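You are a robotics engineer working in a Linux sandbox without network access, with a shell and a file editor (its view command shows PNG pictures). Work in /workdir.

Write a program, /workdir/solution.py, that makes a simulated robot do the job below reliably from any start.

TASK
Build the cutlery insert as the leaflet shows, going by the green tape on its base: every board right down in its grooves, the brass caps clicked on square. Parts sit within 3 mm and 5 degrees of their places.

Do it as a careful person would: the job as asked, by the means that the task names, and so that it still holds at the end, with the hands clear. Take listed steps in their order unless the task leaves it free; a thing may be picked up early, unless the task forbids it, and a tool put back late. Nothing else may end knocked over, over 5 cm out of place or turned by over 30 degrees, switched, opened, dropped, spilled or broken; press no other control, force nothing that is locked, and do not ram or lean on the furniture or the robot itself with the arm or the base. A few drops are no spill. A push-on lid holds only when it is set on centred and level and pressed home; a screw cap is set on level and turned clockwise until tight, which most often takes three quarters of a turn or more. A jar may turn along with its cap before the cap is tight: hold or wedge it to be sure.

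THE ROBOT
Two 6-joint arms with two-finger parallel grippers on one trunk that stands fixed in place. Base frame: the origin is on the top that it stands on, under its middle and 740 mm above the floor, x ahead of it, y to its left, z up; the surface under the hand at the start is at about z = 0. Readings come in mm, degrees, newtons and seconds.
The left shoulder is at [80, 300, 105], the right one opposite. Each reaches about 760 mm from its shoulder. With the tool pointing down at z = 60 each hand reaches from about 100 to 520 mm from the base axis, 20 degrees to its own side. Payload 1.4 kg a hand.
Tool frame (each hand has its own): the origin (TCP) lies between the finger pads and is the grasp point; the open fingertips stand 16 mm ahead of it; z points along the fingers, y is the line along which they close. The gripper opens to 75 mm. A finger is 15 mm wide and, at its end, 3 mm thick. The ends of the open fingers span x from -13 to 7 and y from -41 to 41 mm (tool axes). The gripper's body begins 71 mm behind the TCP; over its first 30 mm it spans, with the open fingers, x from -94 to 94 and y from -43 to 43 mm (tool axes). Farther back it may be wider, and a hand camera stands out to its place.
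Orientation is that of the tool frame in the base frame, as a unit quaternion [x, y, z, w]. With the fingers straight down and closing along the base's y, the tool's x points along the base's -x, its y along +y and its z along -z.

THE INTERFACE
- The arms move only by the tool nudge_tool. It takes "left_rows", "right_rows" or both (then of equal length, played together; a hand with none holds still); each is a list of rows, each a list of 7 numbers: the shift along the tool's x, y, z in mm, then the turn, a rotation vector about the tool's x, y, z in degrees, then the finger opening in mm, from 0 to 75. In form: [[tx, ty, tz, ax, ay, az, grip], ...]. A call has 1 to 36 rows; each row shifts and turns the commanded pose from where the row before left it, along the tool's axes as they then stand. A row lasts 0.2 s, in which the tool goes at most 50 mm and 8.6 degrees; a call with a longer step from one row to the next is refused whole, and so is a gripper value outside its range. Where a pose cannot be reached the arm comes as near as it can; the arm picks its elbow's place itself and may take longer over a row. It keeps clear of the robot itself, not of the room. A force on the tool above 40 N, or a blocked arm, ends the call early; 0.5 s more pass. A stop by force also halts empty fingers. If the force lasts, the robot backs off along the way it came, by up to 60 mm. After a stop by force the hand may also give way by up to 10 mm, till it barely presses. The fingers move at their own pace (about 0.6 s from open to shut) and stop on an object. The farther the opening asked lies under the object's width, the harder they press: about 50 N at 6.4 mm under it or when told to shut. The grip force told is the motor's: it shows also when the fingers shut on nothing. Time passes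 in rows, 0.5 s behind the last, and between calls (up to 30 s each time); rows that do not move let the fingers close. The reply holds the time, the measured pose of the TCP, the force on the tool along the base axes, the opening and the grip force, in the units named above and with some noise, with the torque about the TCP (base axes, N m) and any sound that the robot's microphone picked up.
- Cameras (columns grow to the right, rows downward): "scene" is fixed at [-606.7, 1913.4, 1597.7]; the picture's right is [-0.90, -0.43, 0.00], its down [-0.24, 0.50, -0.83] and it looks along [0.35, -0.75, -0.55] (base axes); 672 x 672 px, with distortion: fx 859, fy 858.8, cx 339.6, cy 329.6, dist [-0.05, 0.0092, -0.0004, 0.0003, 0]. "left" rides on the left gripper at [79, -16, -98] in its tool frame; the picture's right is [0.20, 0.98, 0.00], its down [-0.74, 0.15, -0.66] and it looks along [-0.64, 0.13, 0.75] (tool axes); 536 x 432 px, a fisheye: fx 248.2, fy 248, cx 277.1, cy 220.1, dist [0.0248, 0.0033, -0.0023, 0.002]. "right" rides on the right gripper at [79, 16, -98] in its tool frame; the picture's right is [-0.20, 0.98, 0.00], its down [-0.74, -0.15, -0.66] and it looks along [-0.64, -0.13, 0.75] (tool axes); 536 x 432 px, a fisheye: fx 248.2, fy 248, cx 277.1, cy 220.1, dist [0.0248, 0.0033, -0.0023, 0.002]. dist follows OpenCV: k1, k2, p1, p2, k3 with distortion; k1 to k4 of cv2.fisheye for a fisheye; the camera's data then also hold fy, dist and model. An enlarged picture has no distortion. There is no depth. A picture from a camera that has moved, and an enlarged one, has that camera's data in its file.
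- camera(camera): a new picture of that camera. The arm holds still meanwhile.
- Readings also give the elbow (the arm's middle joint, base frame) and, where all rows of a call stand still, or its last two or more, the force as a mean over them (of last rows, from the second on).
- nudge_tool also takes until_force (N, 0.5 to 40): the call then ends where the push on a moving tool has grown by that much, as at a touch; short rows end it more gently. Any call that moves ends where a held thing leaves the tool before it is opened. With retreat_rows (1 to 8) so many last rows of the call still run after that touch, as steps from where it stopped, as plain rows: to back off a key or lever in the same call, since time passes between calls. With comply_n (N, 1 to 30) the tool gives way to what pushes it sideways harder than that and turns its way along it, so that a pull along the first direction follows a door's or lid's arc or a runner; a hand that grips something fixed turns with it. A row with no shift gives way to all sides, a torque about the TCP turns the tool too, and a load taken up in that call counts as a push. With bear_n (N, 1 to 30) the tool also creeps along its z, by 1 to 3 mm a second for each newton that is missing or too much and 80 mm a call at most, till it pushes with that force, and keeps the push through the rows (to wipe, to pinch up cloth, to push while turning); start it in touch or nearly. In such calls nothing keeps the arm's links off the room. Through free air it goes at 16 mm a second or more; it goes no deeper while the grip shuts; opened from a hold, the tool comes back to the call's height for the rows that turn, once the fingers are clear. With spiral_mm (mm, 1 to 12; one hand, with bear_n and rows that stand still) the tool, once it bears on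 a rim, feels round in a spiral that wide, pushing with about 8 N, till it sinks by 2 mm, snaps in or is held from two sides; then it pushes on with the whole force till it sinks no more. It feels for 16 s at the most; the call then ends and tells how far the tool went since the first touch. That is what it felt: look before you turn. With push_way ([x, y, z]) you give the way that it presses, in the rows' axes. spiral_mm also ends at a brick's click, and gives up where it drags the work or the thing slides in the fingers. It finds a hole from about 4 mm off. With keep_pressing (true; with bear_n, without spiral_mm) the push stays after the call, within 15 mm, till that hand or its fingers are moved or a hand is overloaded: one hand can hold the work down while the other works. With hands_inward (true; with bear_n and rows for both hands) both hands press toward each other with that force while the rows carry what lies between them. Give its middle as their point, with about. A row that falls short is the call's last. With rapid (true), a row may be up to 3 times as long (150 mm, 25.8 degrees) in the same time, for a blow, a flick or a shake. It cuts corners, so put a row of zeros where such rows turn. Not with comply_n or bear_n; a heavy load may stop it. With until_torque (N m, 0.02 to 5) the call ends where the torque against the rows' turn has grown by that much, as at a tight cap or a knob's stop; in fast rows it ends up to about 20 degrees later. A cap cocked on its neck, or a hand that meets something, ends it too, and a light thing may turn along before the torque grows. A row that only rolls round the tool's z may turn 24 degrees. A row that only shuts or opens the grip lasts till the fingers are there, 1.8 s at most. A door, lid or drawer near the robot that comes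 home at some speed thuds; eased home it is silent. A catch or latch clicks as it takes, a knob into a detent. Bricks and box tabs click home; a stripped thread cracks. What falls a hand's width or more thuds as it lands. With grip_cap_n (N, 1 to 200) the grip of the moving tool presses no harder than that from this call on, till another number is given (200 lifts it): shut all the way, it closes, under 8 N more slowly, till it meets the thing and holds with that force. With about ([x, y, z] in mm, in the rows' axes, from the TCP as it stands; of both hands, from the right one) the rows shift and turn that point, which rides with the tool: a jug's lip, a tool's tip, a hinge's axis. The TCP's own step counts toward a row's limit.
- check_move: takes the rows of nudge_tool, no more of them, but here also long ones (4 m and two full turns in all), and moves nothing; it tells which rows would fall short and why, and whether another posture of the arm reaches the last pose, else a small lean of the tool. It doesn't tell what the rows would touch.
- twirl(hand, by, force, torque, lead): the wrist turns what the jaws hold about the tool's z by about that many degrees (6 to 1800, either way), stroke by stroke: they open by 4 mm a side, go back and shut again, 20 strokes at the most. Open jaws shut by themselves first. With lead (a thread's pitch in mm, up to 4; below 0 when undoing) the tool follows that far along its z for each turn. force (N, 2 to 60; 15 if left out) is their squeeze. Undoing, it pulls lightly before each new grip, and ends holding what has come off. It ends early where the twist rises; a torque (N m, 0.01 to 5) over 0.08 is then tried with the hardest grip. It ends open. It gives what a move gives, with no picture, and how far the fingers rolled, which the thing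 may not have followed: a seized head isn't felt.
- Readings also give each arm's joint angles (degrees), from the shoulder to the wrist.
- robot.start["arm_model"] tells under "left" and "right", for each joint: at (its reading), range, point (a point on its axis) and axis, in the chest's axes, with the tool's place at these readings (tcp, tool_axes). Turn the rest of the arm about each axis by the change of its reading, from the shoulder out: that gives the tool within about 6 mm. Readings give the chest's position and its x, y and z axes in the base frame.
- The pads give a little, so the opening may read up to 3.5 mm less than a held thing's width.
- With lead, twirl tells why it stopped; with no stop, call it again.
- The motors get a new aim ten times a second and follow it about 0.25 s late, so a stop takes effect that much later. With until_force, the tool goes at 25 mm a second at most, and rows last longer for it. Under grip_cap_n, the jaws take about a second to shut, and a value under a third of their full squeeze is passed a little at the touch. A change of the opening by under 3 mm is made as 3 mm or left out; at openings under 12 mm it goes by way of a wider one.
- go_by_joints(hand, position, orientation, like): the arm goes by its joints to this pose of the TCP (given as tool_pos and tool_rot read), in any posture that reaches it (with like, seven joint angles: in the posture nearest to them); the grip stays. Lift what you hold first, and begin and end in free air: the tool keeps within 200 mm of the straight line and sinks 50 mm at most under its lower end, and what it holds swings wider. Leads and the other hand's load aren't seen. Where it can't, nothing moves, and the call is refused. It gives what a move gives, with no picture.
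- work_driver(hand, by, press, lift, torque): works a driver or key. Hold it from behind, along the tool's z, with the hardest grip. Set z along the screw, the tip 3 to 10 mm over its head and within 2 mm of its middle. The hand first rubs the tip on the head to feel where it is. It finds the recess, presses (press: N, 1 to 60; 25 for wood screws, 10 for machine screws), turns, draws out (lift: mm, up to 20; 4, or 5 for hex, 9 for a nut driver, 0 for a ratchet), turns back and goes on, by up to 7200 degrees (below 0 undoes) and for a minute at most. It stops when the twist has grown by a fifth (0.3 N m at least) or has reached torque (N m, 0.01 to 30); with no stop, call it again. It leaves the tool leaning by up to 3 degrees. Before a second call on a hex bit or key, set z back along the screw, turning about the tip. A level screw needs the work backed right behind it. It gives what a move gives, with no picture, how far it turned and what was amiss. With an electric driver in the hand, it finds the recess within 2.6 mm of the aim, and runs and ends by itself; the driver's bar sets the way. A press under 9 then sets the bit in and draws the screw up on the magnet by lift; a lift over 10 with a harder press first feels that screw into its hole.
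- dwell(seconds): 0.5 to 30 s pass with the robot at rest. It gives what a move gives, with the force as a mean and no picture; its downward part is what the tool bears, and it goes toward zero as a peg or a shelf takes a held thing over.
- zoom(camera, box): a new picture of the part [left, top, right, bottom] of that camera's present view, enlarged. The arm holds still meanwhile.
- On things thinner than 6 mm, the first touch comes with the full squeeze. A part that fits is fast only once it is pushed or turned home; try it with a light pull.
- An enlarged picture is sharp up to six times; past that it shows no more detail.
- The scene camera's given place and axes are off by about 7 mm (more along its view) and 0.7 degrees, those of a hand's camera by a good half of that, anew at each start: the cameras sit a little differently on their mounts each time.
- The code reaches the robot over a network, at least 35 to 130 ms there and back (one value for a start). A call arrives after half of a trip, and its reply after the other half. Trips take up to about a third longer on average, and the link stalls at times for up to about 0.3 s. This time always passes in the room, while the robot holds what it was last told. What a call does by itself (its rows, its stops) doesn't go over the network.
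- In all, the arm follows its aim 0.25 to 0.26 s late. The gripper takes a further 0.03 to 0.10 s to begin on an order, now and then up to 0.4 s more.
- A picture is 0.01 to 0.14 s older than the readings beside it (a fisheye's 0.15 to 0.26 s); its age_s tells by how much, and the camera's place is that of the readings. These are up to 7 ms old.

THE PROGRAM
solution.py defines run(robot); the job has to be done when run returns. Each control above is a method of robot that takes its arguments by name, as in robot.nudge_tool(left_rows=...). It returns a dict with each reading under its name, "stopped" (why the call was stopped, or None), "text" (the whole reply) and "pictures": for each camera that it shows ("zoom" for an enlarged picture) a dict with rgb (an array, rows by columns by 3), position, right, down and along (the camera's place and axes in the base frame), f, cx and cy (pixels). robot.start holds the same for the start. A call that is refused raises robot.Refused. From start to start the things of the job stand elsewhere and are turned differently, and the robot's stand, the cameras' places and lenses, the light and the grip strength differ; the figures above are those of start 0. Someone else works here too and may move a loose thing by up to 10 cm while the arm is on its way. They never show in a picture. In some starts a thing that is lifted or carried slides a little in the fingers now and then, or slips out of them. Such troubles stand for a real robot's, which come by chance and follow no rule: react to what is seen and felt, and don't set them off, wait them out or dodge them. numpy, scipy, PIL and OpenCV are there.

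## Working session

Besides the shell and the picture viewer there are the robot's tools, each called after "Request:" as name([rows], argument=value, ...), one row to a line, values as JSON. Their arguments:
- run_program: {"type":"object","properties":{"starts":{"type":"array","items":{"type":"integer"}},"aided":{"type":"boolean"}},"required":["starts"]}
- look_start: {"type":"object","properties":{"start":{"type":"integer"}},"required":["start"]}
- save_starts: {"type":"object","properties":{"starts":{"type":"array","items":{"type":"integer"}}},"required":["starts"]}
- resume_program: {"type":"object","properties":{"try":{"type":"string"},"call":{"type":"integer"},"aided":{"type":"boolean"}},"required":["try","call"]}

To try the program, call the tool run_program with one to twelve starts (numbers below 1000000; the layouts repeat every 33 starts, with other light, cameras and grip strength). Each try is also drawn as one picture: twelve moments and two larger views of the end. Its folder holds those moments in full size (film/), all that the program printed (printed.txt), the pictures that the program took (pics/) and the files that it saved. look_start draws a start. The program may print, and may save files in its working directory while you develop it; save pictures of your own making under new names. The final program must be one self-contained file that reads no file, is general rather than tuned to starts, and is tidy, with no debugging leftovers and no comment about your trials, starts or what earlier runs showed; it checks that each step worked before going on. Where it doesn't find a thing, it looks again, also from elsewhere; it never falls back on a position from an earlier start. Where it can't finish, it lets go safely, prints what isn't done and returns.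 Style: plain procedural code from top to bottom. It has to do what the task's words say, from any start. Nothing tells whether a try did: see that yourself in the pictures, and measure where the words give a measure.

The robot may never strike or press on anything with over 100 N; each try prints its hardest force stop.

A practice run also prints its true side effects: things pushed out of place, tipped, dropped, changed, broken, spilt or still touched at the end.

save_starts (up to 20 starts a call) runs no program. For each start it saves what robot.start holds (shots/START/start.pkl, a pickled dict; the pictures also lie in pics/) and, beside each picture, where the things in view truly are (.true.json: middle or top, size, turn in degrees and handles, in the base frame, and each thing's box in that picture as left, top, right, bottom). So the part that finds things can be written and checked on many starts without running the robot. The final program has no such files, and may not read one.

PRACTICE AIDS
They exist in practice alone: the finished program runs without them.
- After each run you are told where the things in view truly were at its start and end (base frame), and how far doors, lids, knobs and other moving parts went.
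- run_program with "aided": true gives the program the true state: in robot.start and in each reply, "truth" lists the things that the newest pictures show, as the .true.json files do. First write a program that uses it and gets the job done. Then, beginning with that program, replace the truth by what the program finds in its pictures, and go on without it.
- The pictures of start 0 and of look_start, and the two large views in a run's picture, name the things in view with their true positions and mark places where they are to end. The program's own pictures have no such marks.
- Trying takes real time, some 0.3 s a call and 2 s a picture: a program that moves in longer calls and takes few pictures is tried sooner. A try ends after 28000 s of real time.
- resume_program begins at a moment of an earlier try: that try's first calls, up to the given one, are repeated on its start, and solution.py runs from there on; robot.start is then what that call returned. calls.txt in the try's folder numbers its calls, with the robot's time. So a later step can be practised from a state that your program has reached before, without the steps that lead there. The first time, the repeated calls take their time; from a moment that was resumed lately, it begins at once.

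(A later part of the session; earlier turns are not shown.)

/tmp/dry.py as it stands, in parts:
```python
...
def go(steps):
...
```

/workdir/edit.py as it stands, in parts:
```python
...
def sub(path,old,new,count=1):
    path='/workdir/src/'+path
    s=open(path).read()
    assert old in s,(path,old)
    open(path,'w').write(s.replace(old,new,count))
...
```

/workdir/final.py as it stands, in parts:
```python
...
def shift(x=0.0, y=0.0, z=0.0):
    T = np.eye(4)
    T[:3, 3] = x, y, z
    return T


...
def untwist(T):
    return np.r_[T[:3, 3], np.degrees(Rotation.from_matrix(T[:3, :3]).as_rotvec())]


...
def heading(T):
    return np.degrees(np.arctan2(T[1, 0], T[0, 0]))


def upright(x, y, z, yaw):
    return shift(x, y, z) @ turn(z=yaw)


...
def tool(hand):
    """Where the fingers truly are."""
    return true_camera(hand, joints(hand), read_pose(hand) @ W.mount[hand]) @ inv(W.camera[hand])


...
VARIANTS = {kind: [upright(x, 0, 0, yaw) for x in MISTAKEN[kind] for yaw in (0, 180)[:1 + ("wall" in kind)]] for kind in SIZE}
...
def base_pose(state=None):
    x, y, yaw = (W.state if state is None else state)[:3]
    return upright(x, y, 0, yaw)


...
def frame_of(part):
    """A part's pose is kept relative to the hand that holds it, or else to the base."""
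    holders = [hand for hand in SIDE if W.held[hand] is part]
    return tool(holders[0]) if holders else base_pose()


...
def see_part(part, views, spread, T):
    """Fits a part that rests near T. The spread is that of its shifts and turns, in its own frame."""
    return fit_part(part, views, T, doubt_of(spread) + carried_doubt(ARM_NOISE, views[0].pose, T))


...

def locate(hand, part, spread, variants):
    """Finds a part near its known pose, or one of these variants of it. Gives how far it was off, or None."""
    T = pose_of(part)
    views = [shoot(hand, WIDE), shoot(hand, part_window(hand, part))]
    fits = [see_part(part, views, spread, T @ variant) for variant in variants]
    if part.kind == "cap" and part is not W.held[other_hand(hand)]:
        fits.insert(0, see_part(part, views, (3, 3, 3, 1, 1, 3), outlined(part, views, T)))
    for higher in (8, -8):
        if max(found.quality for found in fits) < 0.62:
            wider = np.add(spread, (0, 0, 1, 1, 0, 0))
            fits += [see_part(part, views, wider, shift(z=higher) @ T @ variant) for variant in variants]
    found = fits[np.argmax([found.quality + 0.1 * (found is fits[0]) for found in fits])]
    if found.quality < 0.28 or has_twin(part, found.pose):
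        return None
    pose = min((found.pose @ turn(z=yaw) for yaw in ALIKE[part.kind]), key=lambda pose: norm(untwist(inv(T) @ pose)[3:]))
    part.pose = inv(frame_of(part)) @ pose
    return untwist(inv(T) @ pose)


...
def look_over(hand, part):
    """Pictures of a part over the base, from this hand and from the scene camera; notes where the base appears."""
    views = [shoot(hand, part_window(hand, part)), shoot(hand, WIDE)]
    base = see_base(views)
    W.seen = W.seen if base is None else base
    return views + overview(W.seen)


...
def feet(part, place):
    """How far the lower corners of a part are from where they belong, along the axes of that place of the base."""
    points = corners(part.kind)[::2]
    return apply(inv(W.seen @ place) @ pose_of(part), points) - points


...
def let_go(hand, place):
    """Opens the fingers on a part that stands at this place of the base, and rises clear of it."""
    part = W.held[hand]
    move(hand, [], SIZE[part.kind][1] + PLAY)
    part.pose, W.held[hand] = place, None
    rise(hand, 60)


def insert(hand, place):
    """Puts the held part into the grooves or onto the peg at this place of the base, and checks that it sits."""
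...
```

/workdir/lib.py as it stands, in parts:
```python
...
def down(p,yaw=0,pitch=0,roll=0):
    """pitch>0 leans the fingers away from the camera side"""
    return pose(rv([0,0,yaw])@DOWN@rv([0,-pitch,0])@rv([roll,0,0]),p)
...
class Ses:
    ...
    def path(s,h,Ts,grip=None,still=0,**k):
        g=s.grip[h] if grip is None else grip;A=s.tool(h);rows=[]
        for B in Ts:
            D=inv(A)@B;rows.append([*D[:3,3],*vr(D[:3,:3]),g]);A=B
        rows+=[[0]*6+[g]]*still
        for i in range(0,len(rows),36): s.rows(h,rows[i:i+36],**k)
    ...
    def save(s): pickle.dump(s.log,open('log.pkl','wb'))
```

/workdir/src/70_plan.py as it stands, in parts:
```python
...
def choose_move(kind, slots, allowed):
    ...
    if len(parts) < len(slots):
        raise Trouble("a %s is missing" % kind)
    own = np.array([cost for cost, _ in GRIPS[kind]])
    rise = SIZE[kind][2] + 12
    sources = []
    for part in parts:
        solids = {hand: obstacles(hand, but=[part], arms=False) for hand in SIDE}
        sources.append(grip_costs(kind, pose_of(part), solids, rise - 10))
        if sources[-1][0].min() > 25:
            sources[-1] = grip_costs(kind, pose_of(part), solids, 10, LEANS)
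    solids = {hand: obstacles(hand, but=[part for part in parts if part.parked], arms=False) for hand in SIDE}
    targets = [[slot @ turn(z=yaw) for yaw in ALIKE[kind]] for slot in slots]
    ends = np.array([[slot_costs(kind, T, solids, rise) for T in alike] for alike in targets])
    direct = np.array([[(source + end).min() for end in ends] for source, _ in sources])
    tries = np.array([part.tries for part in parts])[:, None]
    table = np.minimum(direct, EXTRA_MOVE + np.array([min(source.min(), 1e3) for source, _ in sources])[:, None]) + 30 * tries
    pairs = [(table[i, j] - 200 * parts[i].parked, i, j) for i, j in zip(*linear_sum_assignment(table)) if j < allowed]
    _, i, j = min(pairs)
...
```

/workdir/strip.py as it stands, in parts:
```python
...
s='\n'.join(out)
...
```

View /tmp/a.png

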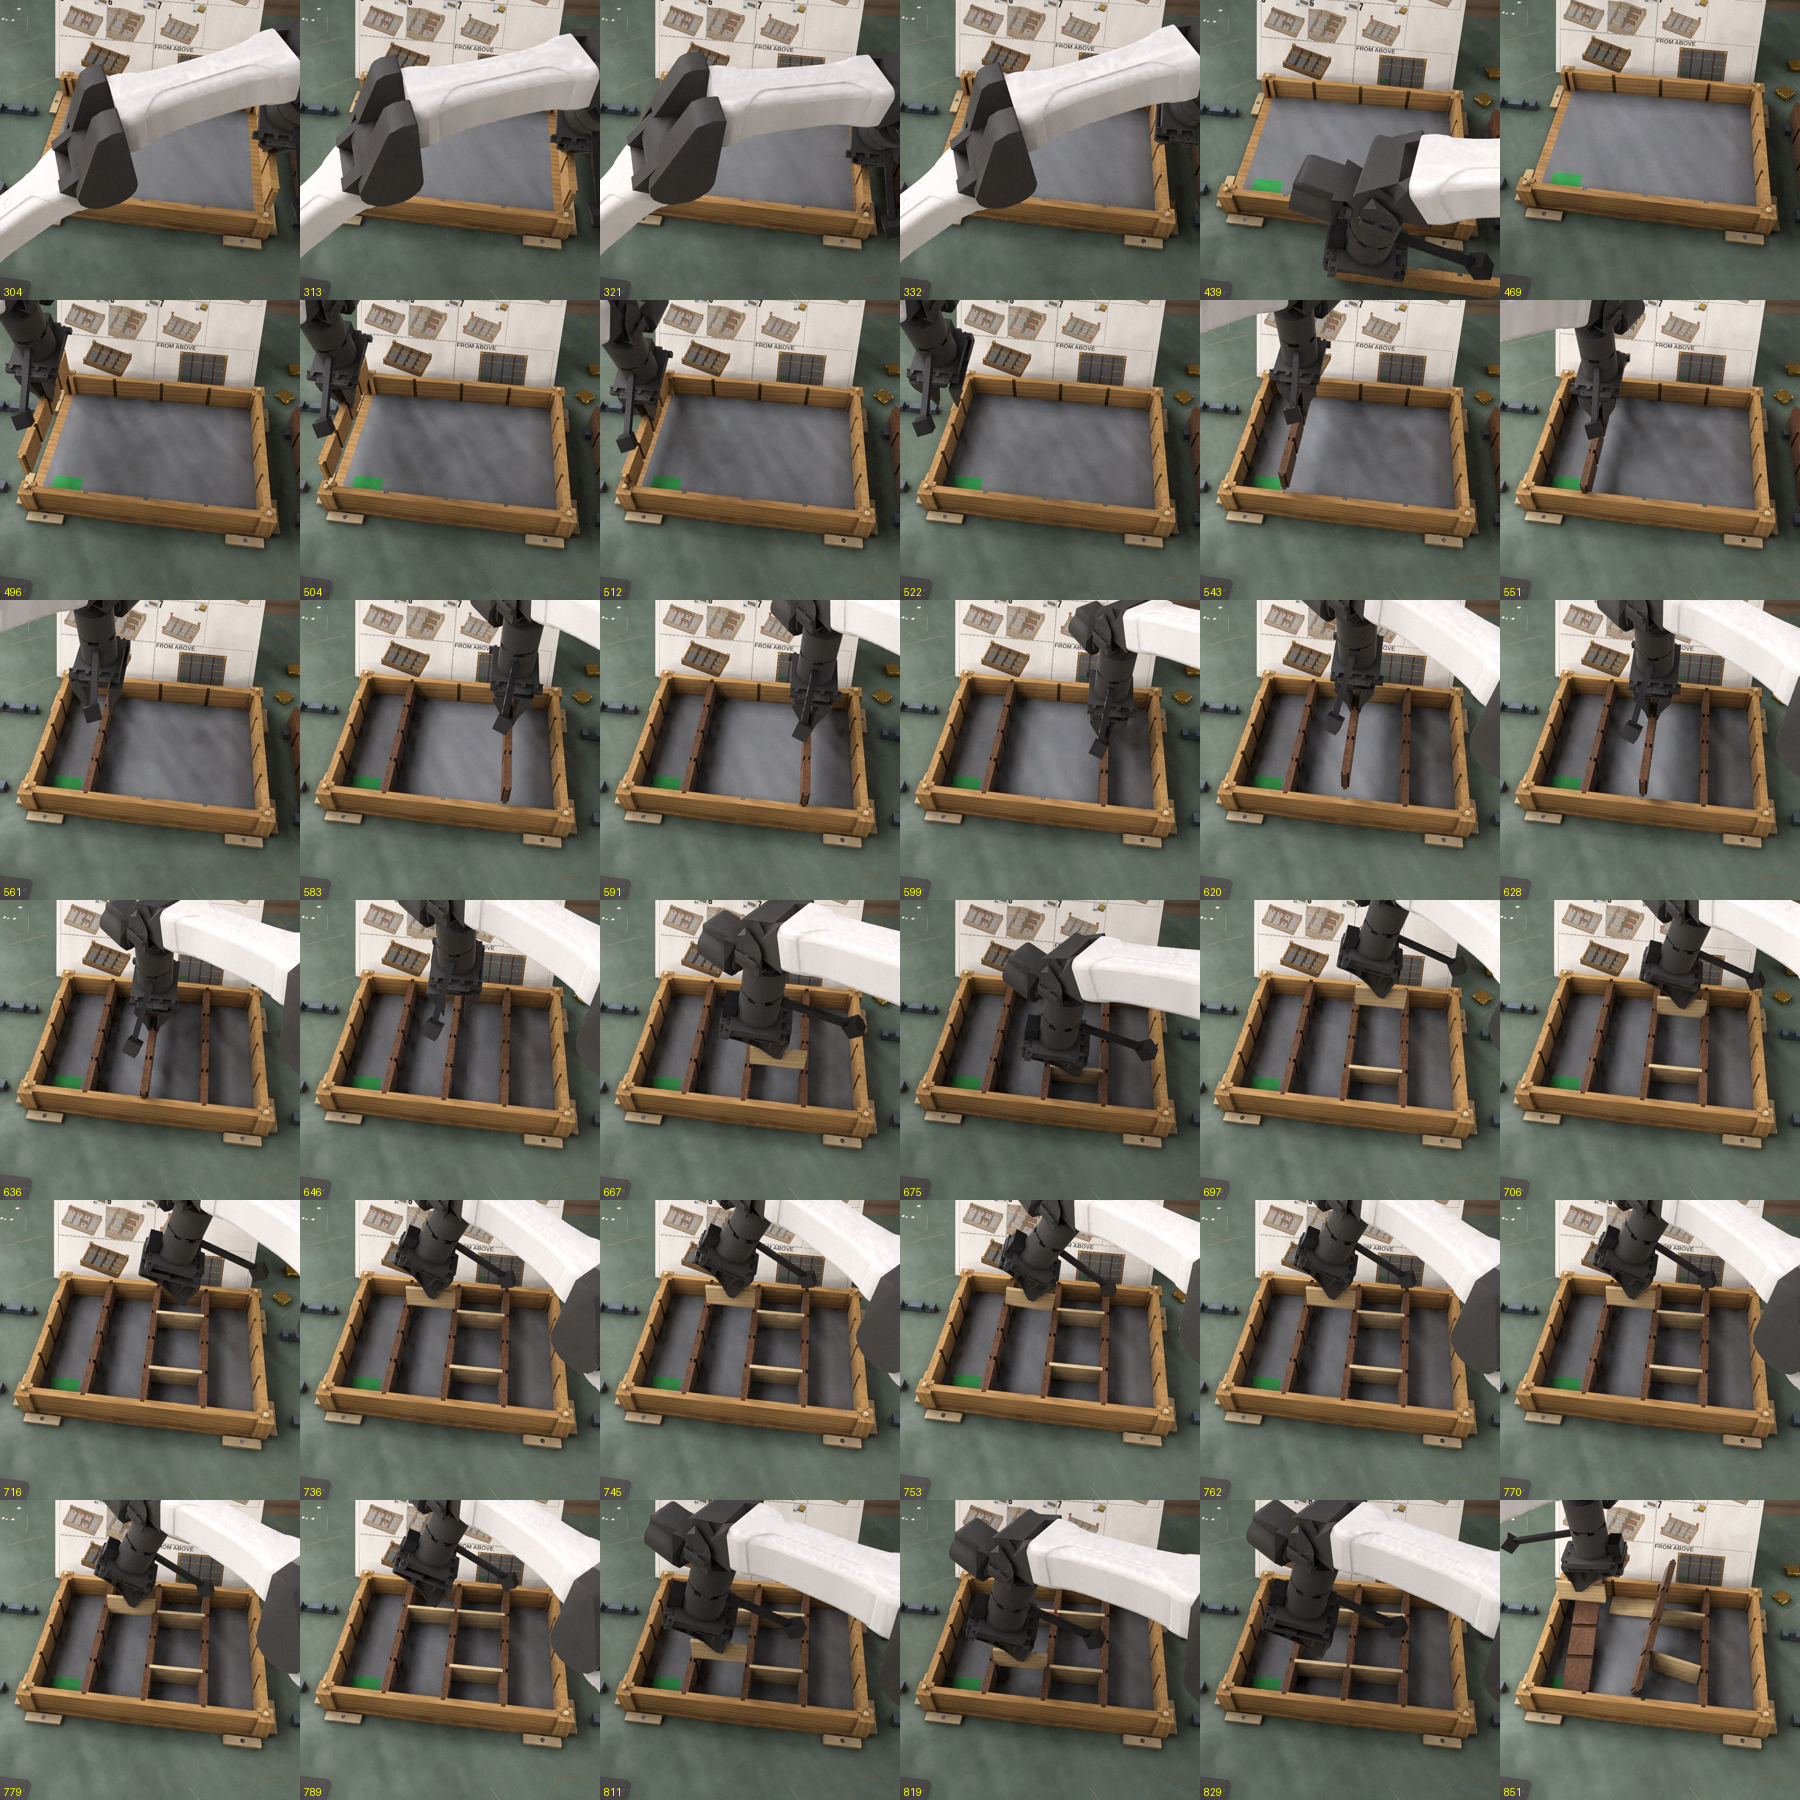

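View /tmp/b.png

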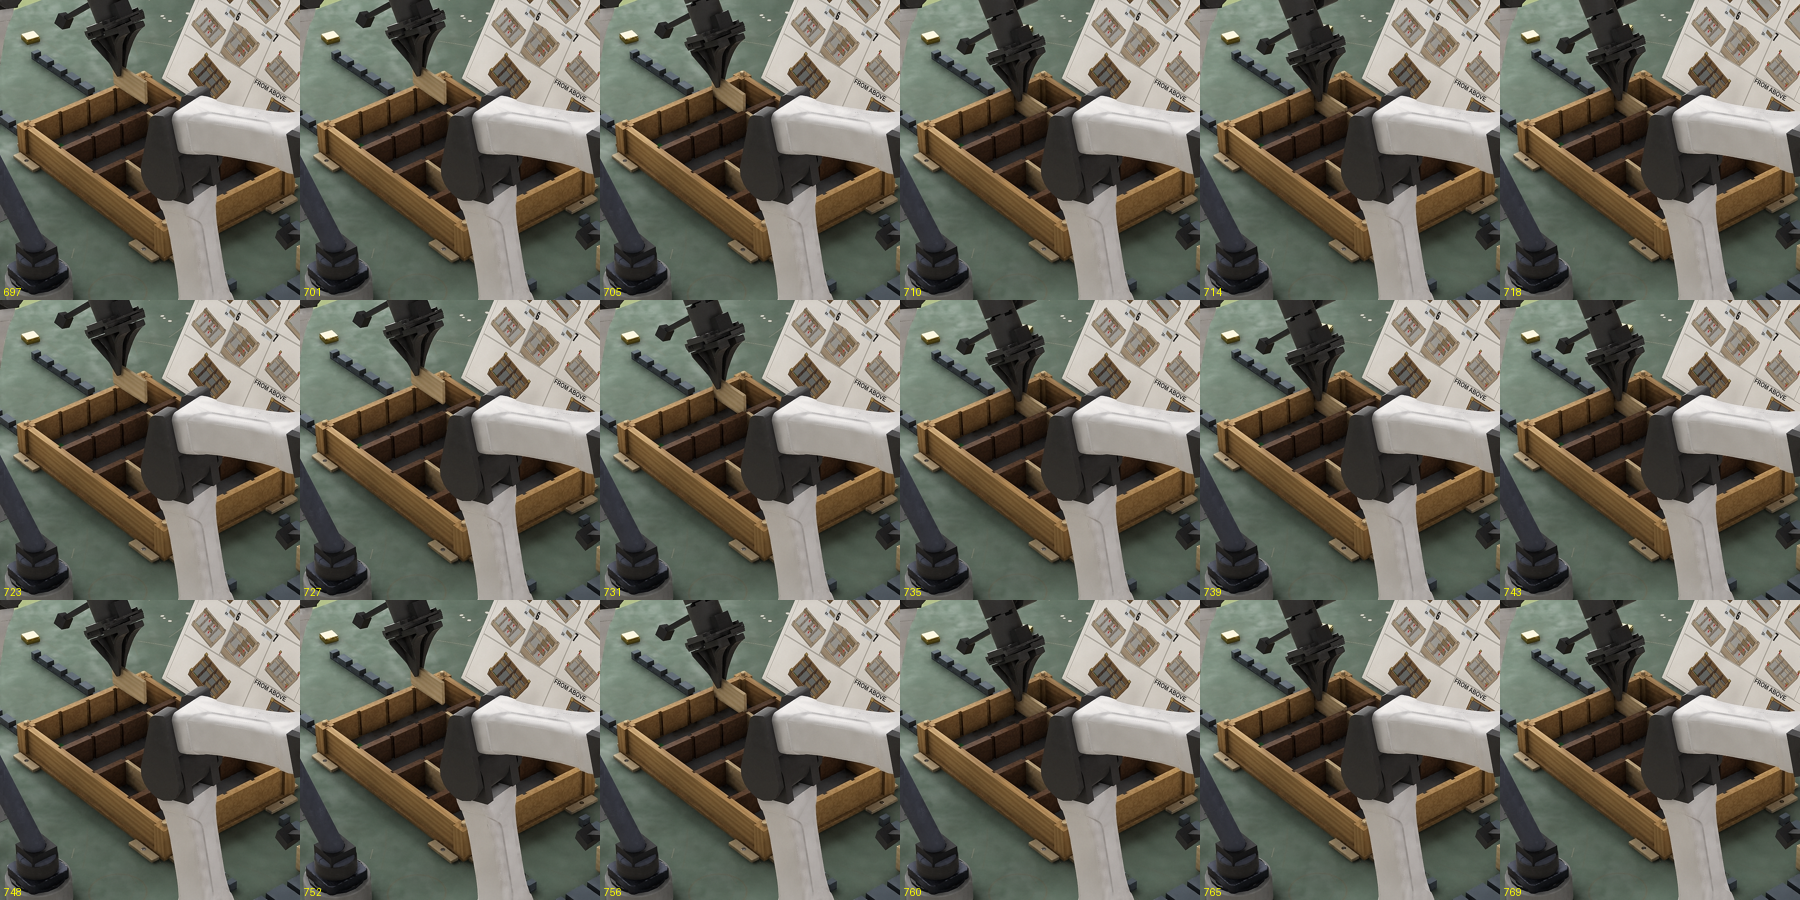

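```bash
cd /workdir; python - <<'E'
from PIL import Image,ImageDraw
import glob
def mont(r,ns,out,S=400,C=4):
    m=Image.new('RGB',(S*C,S*((len(ns)+C-1)//C)))
    for i,n in enumerate(ns):
        x=glob.glob(f'runs/{r}/pics/{n:03d}_*.png')
        if not x: continue
        im=Image.open(x[0]).convert('RGB').resize((S,S));ImageDraw.Draw(im).text((4,S-14),x[0].split('/')[-1],fill=(255,255,0));m.paste(im,(S*(i%C),S*(i//C)))
    m.save(out)
mont('044_start25',list(range(831,847)),'/tmp/a.png')
mont('044_start27',[659,660,661,662,663,664,665,666,667,668,669,670,695,716,717,718],'/tmp/b.png')
E
ls runs/044_start25/pics | grep -E "^8(3|4)[0-9]_.*png" | tr '\n' ' '
```

```text
835_zoom.png 836_zoom.png 838_zoom.png 839_zoom.png 843_zoom.png 845_zoom.png 846_zoom.png 847_zoom.png 849_zoom.png 
```

View /tmp/a.png

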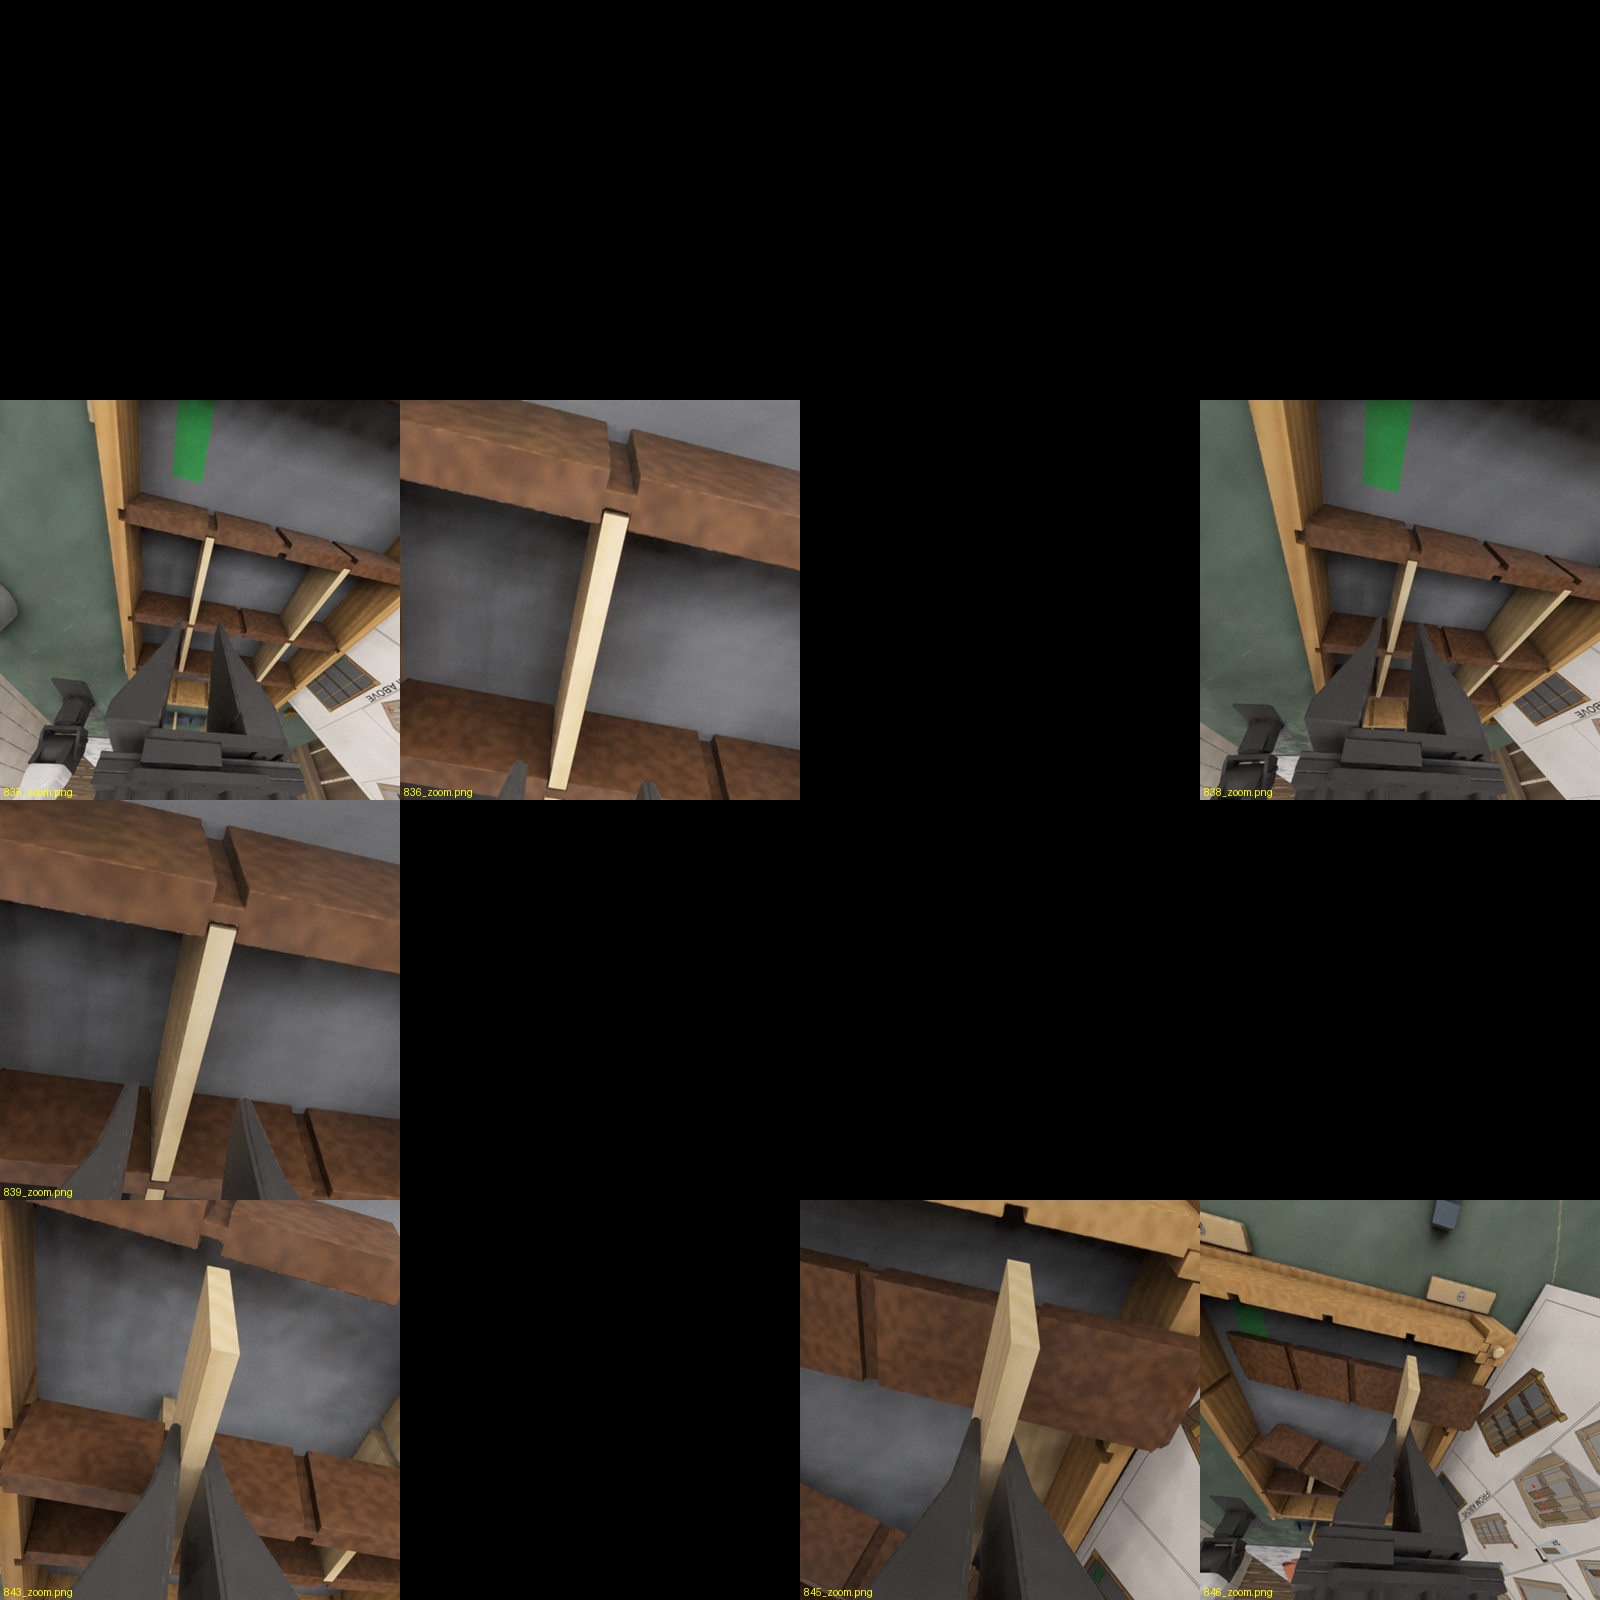

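View /tmp/b.png

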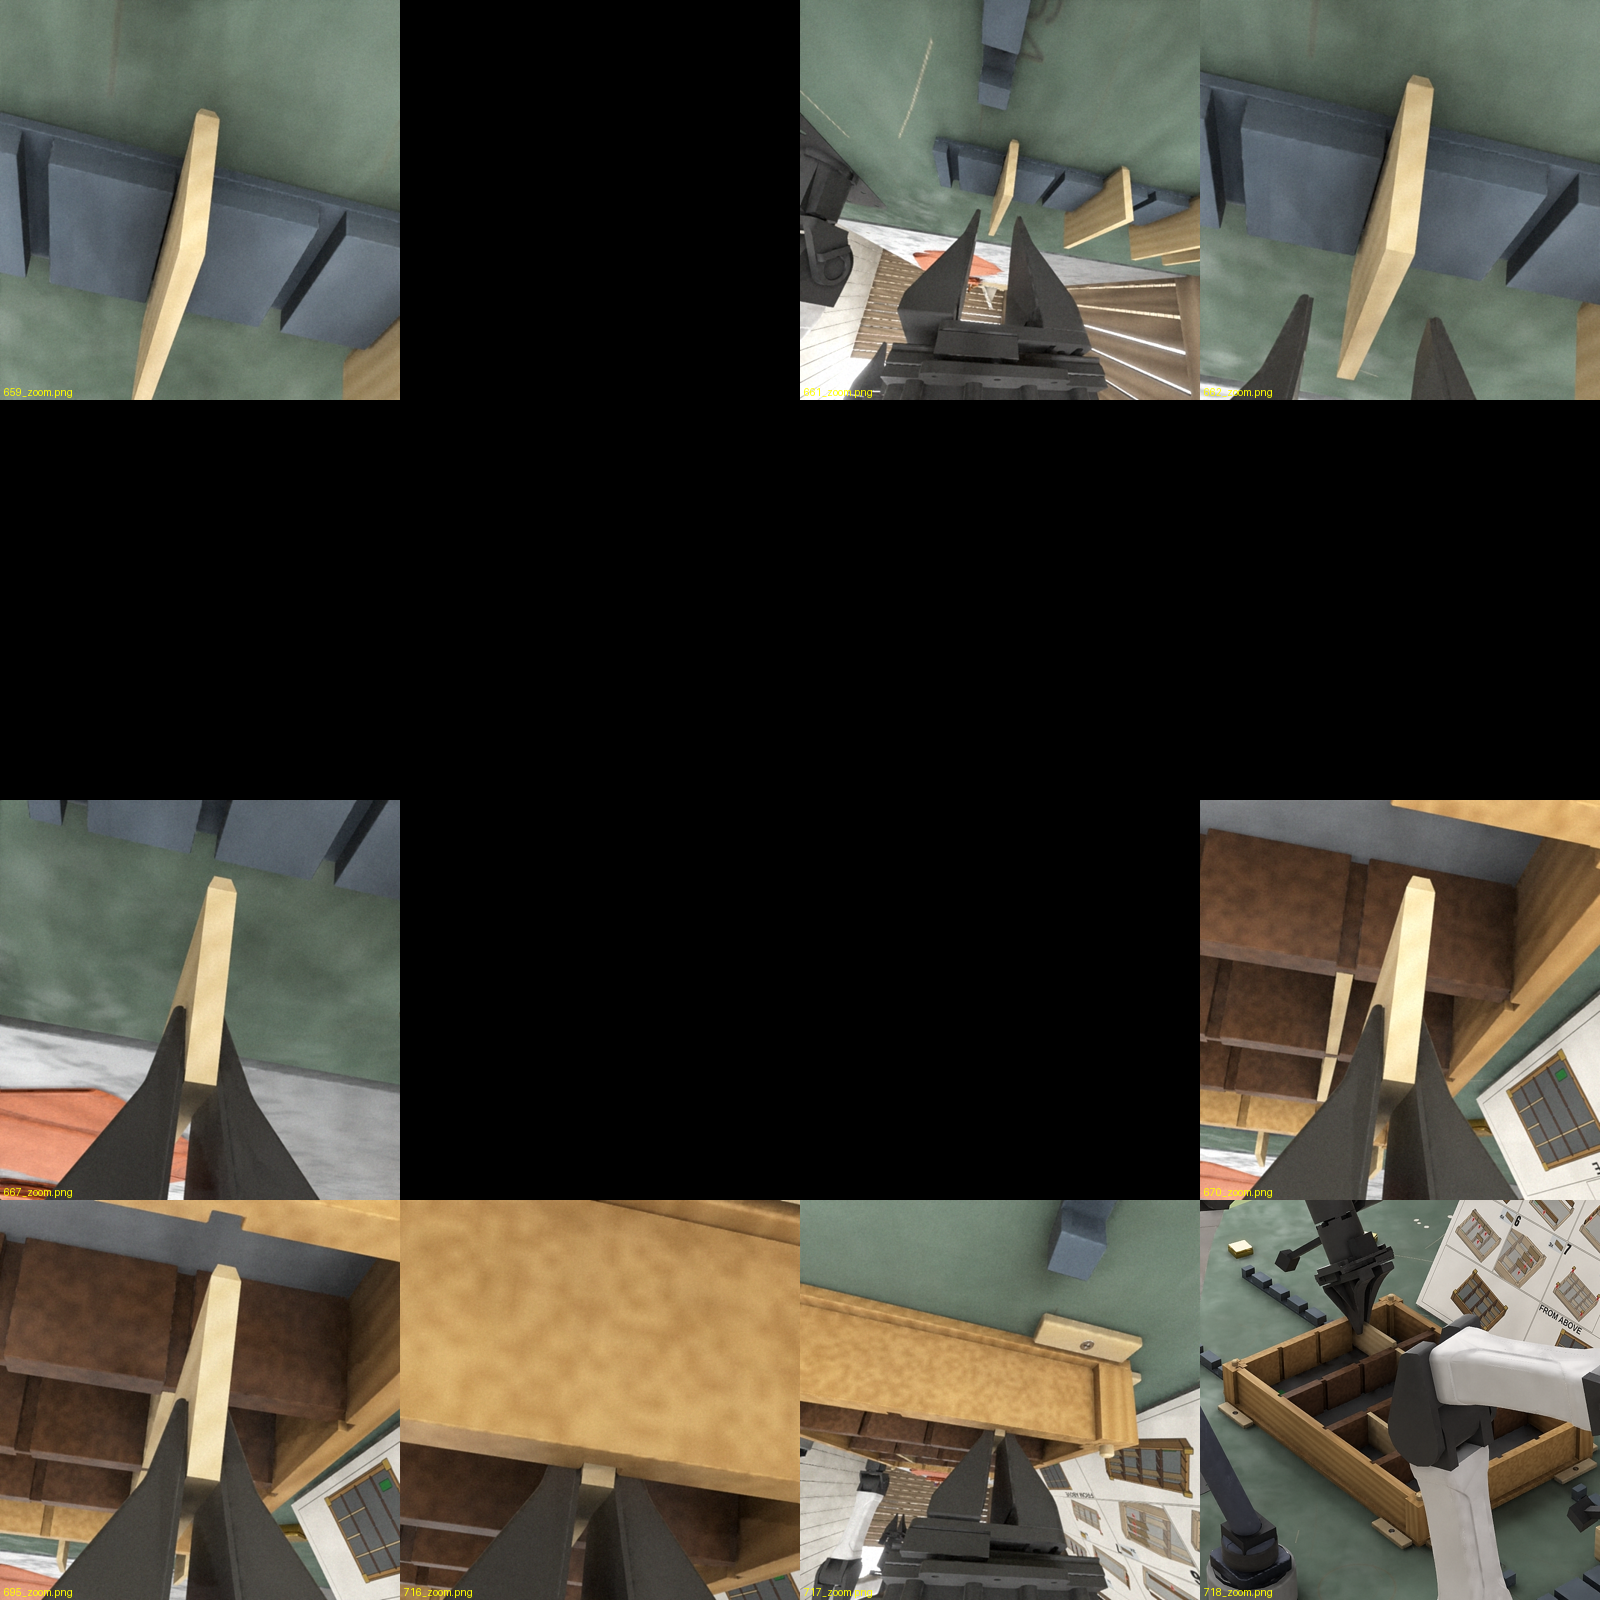

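```bash
cd /workdir; python - <<'E'
import json,numpy as np
np.set_printoptions(precision=1,suppress=True)
def show(r,ns):
    M=np.array([[0.20,0.98,0.0],[-0.74,0.15,-0.66],[-0.64,0.13,0.75]]).T
    for n in ns:
        j=json.load(open(f'runs/{r}/pics/{n:03d}_zoom.json'))
        C=np.array([j['right'],j['down'],j['along']]).T
        R=C@np.linalg.inv(M)
        print(r,n,'tcp',np.array(j['position'])-R@[79,-16,-98],'lean',round(np.degrees(np.arcsin(R[2,1])),1),'pitch',round(np.degrees(np.arcsin(R[2,0])),1),'yaw',round(np.degrees(np.arctan2(R[1,1],R[0,1])),1),{k:j[k] for k in j if k in('cx','cy','f')})
show('044_start25',[835,838,843,846,850,854])
E
sed -n 783,805p runs/044_start25/calls.txt; grep -n "def push_home" -A14 src/60_handle.py; grep -n "^def insert" -A34 src/60_handle.py; grep -n "LEANS" src/70_plan.py
```

```text
044_start25 835 tcp [282.5 103.3 120.4] lean -4.2 pitch -5.8 yaw -2.9 {'f': 251.1, 'cx': 268.0, 'cy': 323.4}
044_start25 838 tcp [280.6 104.4  81.2] lean -0.5 pitch -5.2 yaw -2.6 {'f': 251.1, 'cx': 268.0, 'cy': 323.4}
044_start25 843 tcp [280.4 105.  119.5] lean -1.4 pitch -4.6 yaw -2.3 {'f': 628.5, 'cx': 253.8, 'cy': 377.4}
044_start25 846 tcp [402.5 191.2 120.6] lean -3.2 pitch -6.3 yaw -3.0 {'f': 251.1, 'cx': 268.0, 'cy': 323.4}
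044_start25 850 tcp [402.4 193.1 105.4] lean -3.1 pitch -6.4 yaw -2.9 {'f': 251.1, 'cx': 268.0, 'cy': 323.4}
044_start25 854 tcp [400.6 192.9  96.8] lean -2.6 pitch -6.9 yaw -2.3 {'f': 251.1, 'cx': 268.0, 'cy': 323.4}
783 1360.0 s nudge_tool
784 1361.6 s nudge_tool
785 1364.2 s nudge_tool
786 1364.4 s zoom
787 1368.9 s nudge_tool
788 1369.0 s zoom
789 1369.1 s zoom
790 1370.3 s zoom
791 1373.9 s nudge_tool
792 1374.0 s zoom
793 1374.1 s zoom
794 1375.3 s zoom
795 1380.3 s nudge_tool
796 1380.4 s zoom
797 1380.5 s zoom
798 1381.5 s zoom
799 1383.9 s nudge_tool
800 1384.0 s zoom
801 1384.1 s zoom
802 1385.4 s zoom
803 1389.2 s nudge_tool
804 1389.3 s zoom
805 1389.4 s zoom
274:def push_home(hand, place):
275-    """Takes a board down its grooves, level, with more force if it sticks. Tells whether it is right down."""
276-    heights = feet(W.held[hand], place)[:, 2]
277-    for height, force in ((22, 0), (0, 4), (0, 10), (0, 16))[W.held[hand].kind == "slat":]:
278-        level = holding_at(hand, place, heights.mean())
279-        T = holding_at(hand, place, max(height, heights.mean() - 5 if force > 4 else 0))
280-        move(hand, through(hand, [level] + line(level, T, 5)) + [pressing(hand, T, force)] * (force > 0))
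281-        status(hand, "home", T)
282-        heights = measure(hand, place)[:, 2]
283-        if heights.max() < 2.5 or heights.max() > height + 14:
284-            break
285-    move(hand, [aim_for(hand, tool(hand))])
286-    return heights.max() < 6
287-
288-
309:def insert(hand, place):
310-    """Puts the held part into the grooves or onto the peg at this place of the base, and checks that it sits."""
311-    part, W.seen, W.heard = W.held[hand], base_pose(), ""
312-    entry = PEG_HEIGHT if part.kind == "cap" else GROOVE_DEPTH
313-    travel(hand, holding_at(hand, place, max(entry, 30) + 22), exact=True)
314-    drift = np.zeros(2)
315-    for sway in (2, 2.5, 3.5, 4.5):
316-        line_up(hand, place, entry + 7, 1)
317-        feel_in(hand, place @ shift(*-drift), entry, sway)
318-        off = measure(hand, place)
319-        if off[:, 2].max() < entry - (3 if part.kind == "cap" else 5.5):
320-            if (click if part.kind == "cap" else push_home)(hand, place):
321-                break
322-        else:
323-            drift = np.clip(drift + 0.8 * off[:, :2].mean(0), -2.5, 2.5)
324-        LOG("RETRY", drift)
325-        rise(hand, entry + 12 - feet(part, place)[:, 2].min())
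326-    else:
327-        raise Trouble("a %s does not go into its place" % part.kind)
328-    let_go(hand, place)
329-    found = see_part(part, look_over(hand, part), (1, 1, 2, 0.5, 1, 0.5), W.seen @ place)
330-    off = np.abs(apply(inv(W.seen @ place) @ found.pose, corners(part.kind)) - corners(part.kind)).max(0)
331-    LOG("check", off, found.quality, "true", TRUE(part))
332-    if found.quality > 0.58 and off[2] > 5 and part.kind != "cap":
333-        part.pose = inv(W.seen) @ found.pose
334-        raise Trouble("a %s is not right down" % part.kind)
335-
336-
337-def stand(hand, place):
338-    """Leaves the held part standing at this place, on the felt or the bench."""
339-    W.seen = base_pose()
340-    travel(hand, holding_at(hand, place, 70), exact=True)
341-    line_up(hand, place, 16, 3)
342-    T = holding_at(hand, place, -1)
343-    move(hand, straight(hand, T, 4))
48:LEANS = (0, 8, -8, 16, -16, 24, -24, 32, -32, 40, -40)
130:            sources[-1] = grip_costs(kind, pose_of(part), solids, 10, LEANS)
```

```bash
cd /workdir; python - <<'E'
import sys; sys.path.insert(0,'/workdir')
from edit import *
sub('60_handle.py','''def locate(hand, part, spread, variants):
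''','''def in_spare_grooves(part):
    return part.parked and part.kind == "slat"


def locate(hand, part, spread, variants):
''')
sub('60_handle.py','''    part.pose = inv(frame_of(part)) @ pose
    return untwist(inv(T) @ pose)
''','''    if in_spare_grooves(part):      # they hold it upright
        pose = upright(*pose[:3, 3], heading(pose))
    part.pose = inv(frame_of(part)) @ pose
    return untwist(inv(T) @ pose)
''')
sub('70_plan.py','''        if sources[-1][0].min() > 25:
''','''        if sources[-1][0].min() > 25 and not in_spare_grooves(part):
''')
sub('60_handle.py','''    """Takes a board down its grooves, level, with more force if it sticks. Tells whether it is right down."""
''','''    """Takes a board down its grooves, level, with more force if it sticks. Tells whether it may be let go.

    Fingers on a slat can land on the boards beside it; the slat then slides the rest of the way by itself."""
''')
sub('60_handle.py','''    return heights.max() < 6
''','''    return heights.max() < (20 if W.held[hand].kind == "slat" else 6)
''')
sub('60_handle.py','''    let_go(hand, place)
    found = see_part(part, look_over(hand, part), (1, 1, 2, 0.5, 1, 0.5), W.seen @ place)
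''','''    short = feet(part, place)[:, 2].mean()
    let_go(hand, place)
    views = look_over(hand, part)
    fits = [see_part(part, views, (1, 1, 2, 0.5, 1, 0.5), W.seen @ place @ shift(z=z)) for z in (0, short)[:1 + int(short > 6)]]
    found = max(fits, key=lambda found: found.quality + 0.1 * (found is fits[0]))
''')
E
sh build.sh; python strip.py; diff final_043.py final.py
cat > /tmp/t.py <<'E'
# exercise the edited lines of the final file on a stored state, with the robot's moves stubbed out
import sys,glob,pickle,numpy as np; sys.path.insert(0,'/workdir')
import final as M
W=M.W
f=sorted(glob.glob('/workdir/runs/041_start38/dump/look11[01]*.pkl'))[-1]
for f in sorted(glob.glob('/workdir/runs/041_start38/dump/look*.pkl'),key=lambda s:int(s.split('look')[-1][:-4])):
    t=int(f.split('look')[-1][:-4])
    if 1080<t<1095: last=f
views,_,d=pickle.load(open(last,'rb')); vars(W).update(d); hand=views[0].hand
part=min((p for p in W.parts if p.kind=='slat'),key=lambda p:M.norm(p.pose[:2,3]-(0,-47)))
place=part.pose.copy(); print(last,hand,place[:3,3],W.held[hand] is None)
part.parked=True; it=iter([views[1],views[0]]); M.shoot=lambda h,w: next(it)
print('locate',M.locate(hand,part,(7,7,2,1,1,3),M.VARIANTS['slat']),part.pose[2,:3])
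for name in('travel','line_up','feel_in','move','rise'): setattr(M,name,lambda *a,**k:None)
M.look_over=lambda h,p: views
for high in (0,12):
    W.held[hand]=part; part.pose=M.inv(M.tool(hand))@M.base_pose()@place@M.shift(z=high)
    M.measure=lambda h,pl: M.feet(W.held[h],pl)
    M.insert(hand,place); print('insert ok',high,W.held[hand])
E
python /tmp/t.py & timeout 100 python dry.py 1 5 2>&1 | tail -1 | cut -c1-200; wait
```

```text
2227 lines, longest 130
unused ['MISTAKEN', 'edge_points', 'grip_choices', 'part_boxes', 'run', 'side_grip_choices']
1505a1506,1509
> def in_spare_grooves(part):
>     return part.parked and part.kind == "slat"
> 
> 
1520a1525,1526
>     if in_spare_grooves(part):      # they hold it upright
>         pose = upright(*pose[:3, 3], heading(pose))
1736c1742,1744
<     """Takes a board down its grooves, level, with more force if it sticks. Tells whether it is right down."""
---
>     """Takes a board down its grooves, level, with more force if it sticks. Tells whether it may be let go.
> 
>     Fingers on a slat can land on the boards beside it; the slat then slides the rest of the way by itself."""
1746c1754
<     return heights.max() < 6
---
>     return heights.max() < (20 if W.held[hand].kind == "slat" else 6)
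1785a1794
>     short = feet(part, place)[:, 2].mean()
1787c1796,1798
<     found = see_part(part, look_over(hand, part), (1, 1, 2, 0.5, 1, 0.5), W.seen @ place)
---
>     views = look_over(hand, part)
>     fits = [see_part(part, views, (1, 1, 2, 0.5, 1, 0.5), W.seen @ place @ shift(z=z)) for z in (0, short)[:1 + int(short > 6)]]
>     found = max(fits, key=lambda found: found.quality + 0.1 * (found is fits[0]))
1940c1951
<         if sources[-1][0].min() > 25:
---
>         if sources[-1][0].min() > 25 and not in_spare_grooves(part):
5 ok 18s loL loL shL shL diL diR diR slR slR slR slR* slL slR slR slR caL caR caR caL
Traceback (most recent call last):
  File "/tmp/t.py", line 5, in <module>
    f=sorted(glob.glob('/workdir/runs/041_start38/dump/look11[01]*.pkl'))[-1]
      ~~~~~~~~~~~~~~~~~~~~~~~~~~~~~~~~~~~~~~~~~~~~~~~~~~~~~~~~~~~~~~~~~~~^^^^
IndexError: list index out of range
```

```bash
cd /workdir; sed -i '5d' /tmp/t.py; ls runs/041_start38/dump | tr '\n' ' ' | cut -c1-900; echo; python /tmp/t.py
```

```text
inspect1353.pkl inspect1358.pkl inspect1365.pkl inspect1368.pkl inspect1698.pkl inspect1704.pkl inspect1708.pkl inspect1718.pkl inspect464.pkl inspect468.pkl inspect471.pkl inspect483.pkl look1010.pkl look1014.pkl look1018.pkl look1023.pkl look1027.pkl look1033.pkl look1071.pkl look1075.pkl look1080.pkl look1084.pkl look1091.pkl look1132.pkl look1136.pkl look1141.pkl look1146.pkl look1153.pkl look1194.pkl look1198.pkl look1203.pkl look1208.pkl look1216.pkl look1249.pkl look1252.pkl look1258.pkl look1262.pkl look1268.pkl look1401.pkl look1404.pkl look1409.pkl look1413.pkl look1420.pkl look1467.pkl look1472.pkl look1477.pkl look1487.pkl look1529.pkl look1533.pkl look1538.pkl look1549.pkl look1605.pkl look1609.pkl look1613.pkl look1618.pkl look1629.pkl look1744.pkl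 look1748.pkl look1752.pkl look1763.pkl look314.pkl look318.pkl look322.pkl look325.pkl look328.pkl look335.pkl look374.pkl look

Traceback (most recent call last):
  File "/tmp/t.py", line 5, in <module>
    for f in sorted(glob.glob('/workdir/runs/041_start38/dump/look*.pkl'),key=lambda s:int(s.split('look')[-1][:-4])):
             ~~~~~~^^^^^^^^^^^^^^^^^^^^^^^^^^^^^^^^^^^^^^^^^^^^^^^^^^^^^^^^^^^^^^^^^^^^^^^^^^^^^^^^^^^^^^^^^^^^^^^^^^
  File "/tmp/t.py", line 5, in <lambda>
    for f in sorted(glob.glob('/workdir/runs/041_start38/dump/look*.pkl'),key=lambda s:int(s.split('look')[-1][:-4])):
                                                                                       ~~~^^^^^^^^^^^^^^^^^^^^^^^^^^
ValueError: invalid literal for int() with base 10: 'at496'
```

```bash
cd /workdir; sed -i "5,7d" /tmp/t.py; sed -i "4a last='/workdir/runs/041_start38/dump/look1091.pkl'" /tmp/t.py; python /tmp/t.py; cp final.py final_045.py; cp -r src src_045; cp final.py solution.py; python -c "import solution"; stat -c '%y %n' runs/043_start2* runs/044_start2* runs/042*
```

```text
/workdir/runs/041_start38/dump/look1091.pkl right [  0. -47.  54.] True
locate [1.53234749 0.78038172 2.76070901 0.         0.         0.18353611] [0. 0. 1.]
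insert ok 0 None
insert ok 12 None
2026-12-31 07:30:46.340620435 +0000 runs/043_start20
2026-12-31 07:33:12.936613852 +0000 runs/043_start21
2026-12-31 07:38:58.124598350 +0000 runs/043_start22
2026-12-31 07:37:58.104601045 +0000 runs/043_start23
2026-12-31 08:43:07.088425497 +0000 runs/044_start24
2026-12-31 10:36:15.324120645 +0000 runs/044_start25
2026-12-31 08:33:20.168451855 +0000 runs/044_start26
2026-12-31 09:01:29.460375991 +0000 runs/044_start27
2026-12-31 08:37:08.016441623 +0000 runs/044_start28
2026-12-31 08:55:28.112392219 +0000 runs/044_start29
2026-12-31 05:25:03.184959190 +0000 runs/042_start39
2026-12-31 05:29:26.172947379 +0000 runs/042_start44
```

```bash
cd /workdir; for f in runs/03[1-9]*/printed.txt runs/04*/printed.txt; do if grep -q "is built" $f; then echo -n "$(dirname $f | cut -c6-):$(($(wc -l <$f)-1)) "; fi; done; echo; cat runs/034_start43/printed.txt | cut -c1-70; grep -n "PATIENCE\|mishaps" src/*.py; grep -n -B2 -A2 "plan.part.slot = " src/90_run.py
```

```text
031_start7:6 032_start19:0 032_start9:0 034_start43:11 040_start48:1 040_start50:1 041_start38:6 041_start51:0 042_start39:0 042_start44:0 043_start20:2 043_start21:0 043_start22:0 043_start23:0 044_start24:2 044_start26:2 044_start28:0 044_start29:4 
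a long wall stands otherwise than was planned for
a long wall stands otherwise than was planned for
there is no room for the left hand where it is to go
there is no room for the left hand where it is to go
a cap is not where it was
the fingers did not shut on a cap
the fingers did not shut on a cap
the fingers did not shut on a cap
the fingers did not shut on a cap
a cap is no longer to be seen below the fingers
a cap has turned too far in the fingers
the insert is built
src/40_motion.py:169:    W.heard, W.mishaps, W.lost_at, W.watch, W.seen = "", 0, None, None, None
src/90_run.py:5:PATIENCE = 30    # mishaps that are made good before the job is given up
src/90_run.py:80:            W.mishaps += 1
src/90_run.py:81:            if W.mishaps > PATIENCE:
33-        return leave_at(plan.hand, plan.place)
34-    insert(plan.hand, plan.place)
35:    plan.part.slot = slots[plan.slot]
36-
37-
```

```bash
cd /workdir; python - <<'E'
import sys; sys.path.insert(0,'/workdir')
from edit import *
sub('90_run.py','PATIENCE = 30    # mishaps that are made good before the job is given up','PATIENCE = 12    # mishaps, with no part fitted in between, after which the job is given up')
sub('90_run.py','    plan.part.slot = slots[plan.slot]\n','    plan.part.slot, W.mishaps = slots[plan.slot], 0\n')
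E
sh build.sh; python strip.py; diff final_045.py final.py; cp final.py final_045.py; cp final.py solution.py; python -c "import solution"
```

```text
2227 lines, longest 130
unused ['MISTAKEN', 'edge_points', 'grip_choices', 'part_boxes', 'run', 'side_grip_choices']
2108c2108
< PATIENCE = 30    # mishaps that are made good before the job is given up
---
> PATIENCE = 12    # mishaps, with no part fitted in between, after which the job is given up
2138c2138
<     plan.part.slot = slots[plan.slot]
---
>     plan.part.slot, W.mishaps = slots[plan.slot], 0
```

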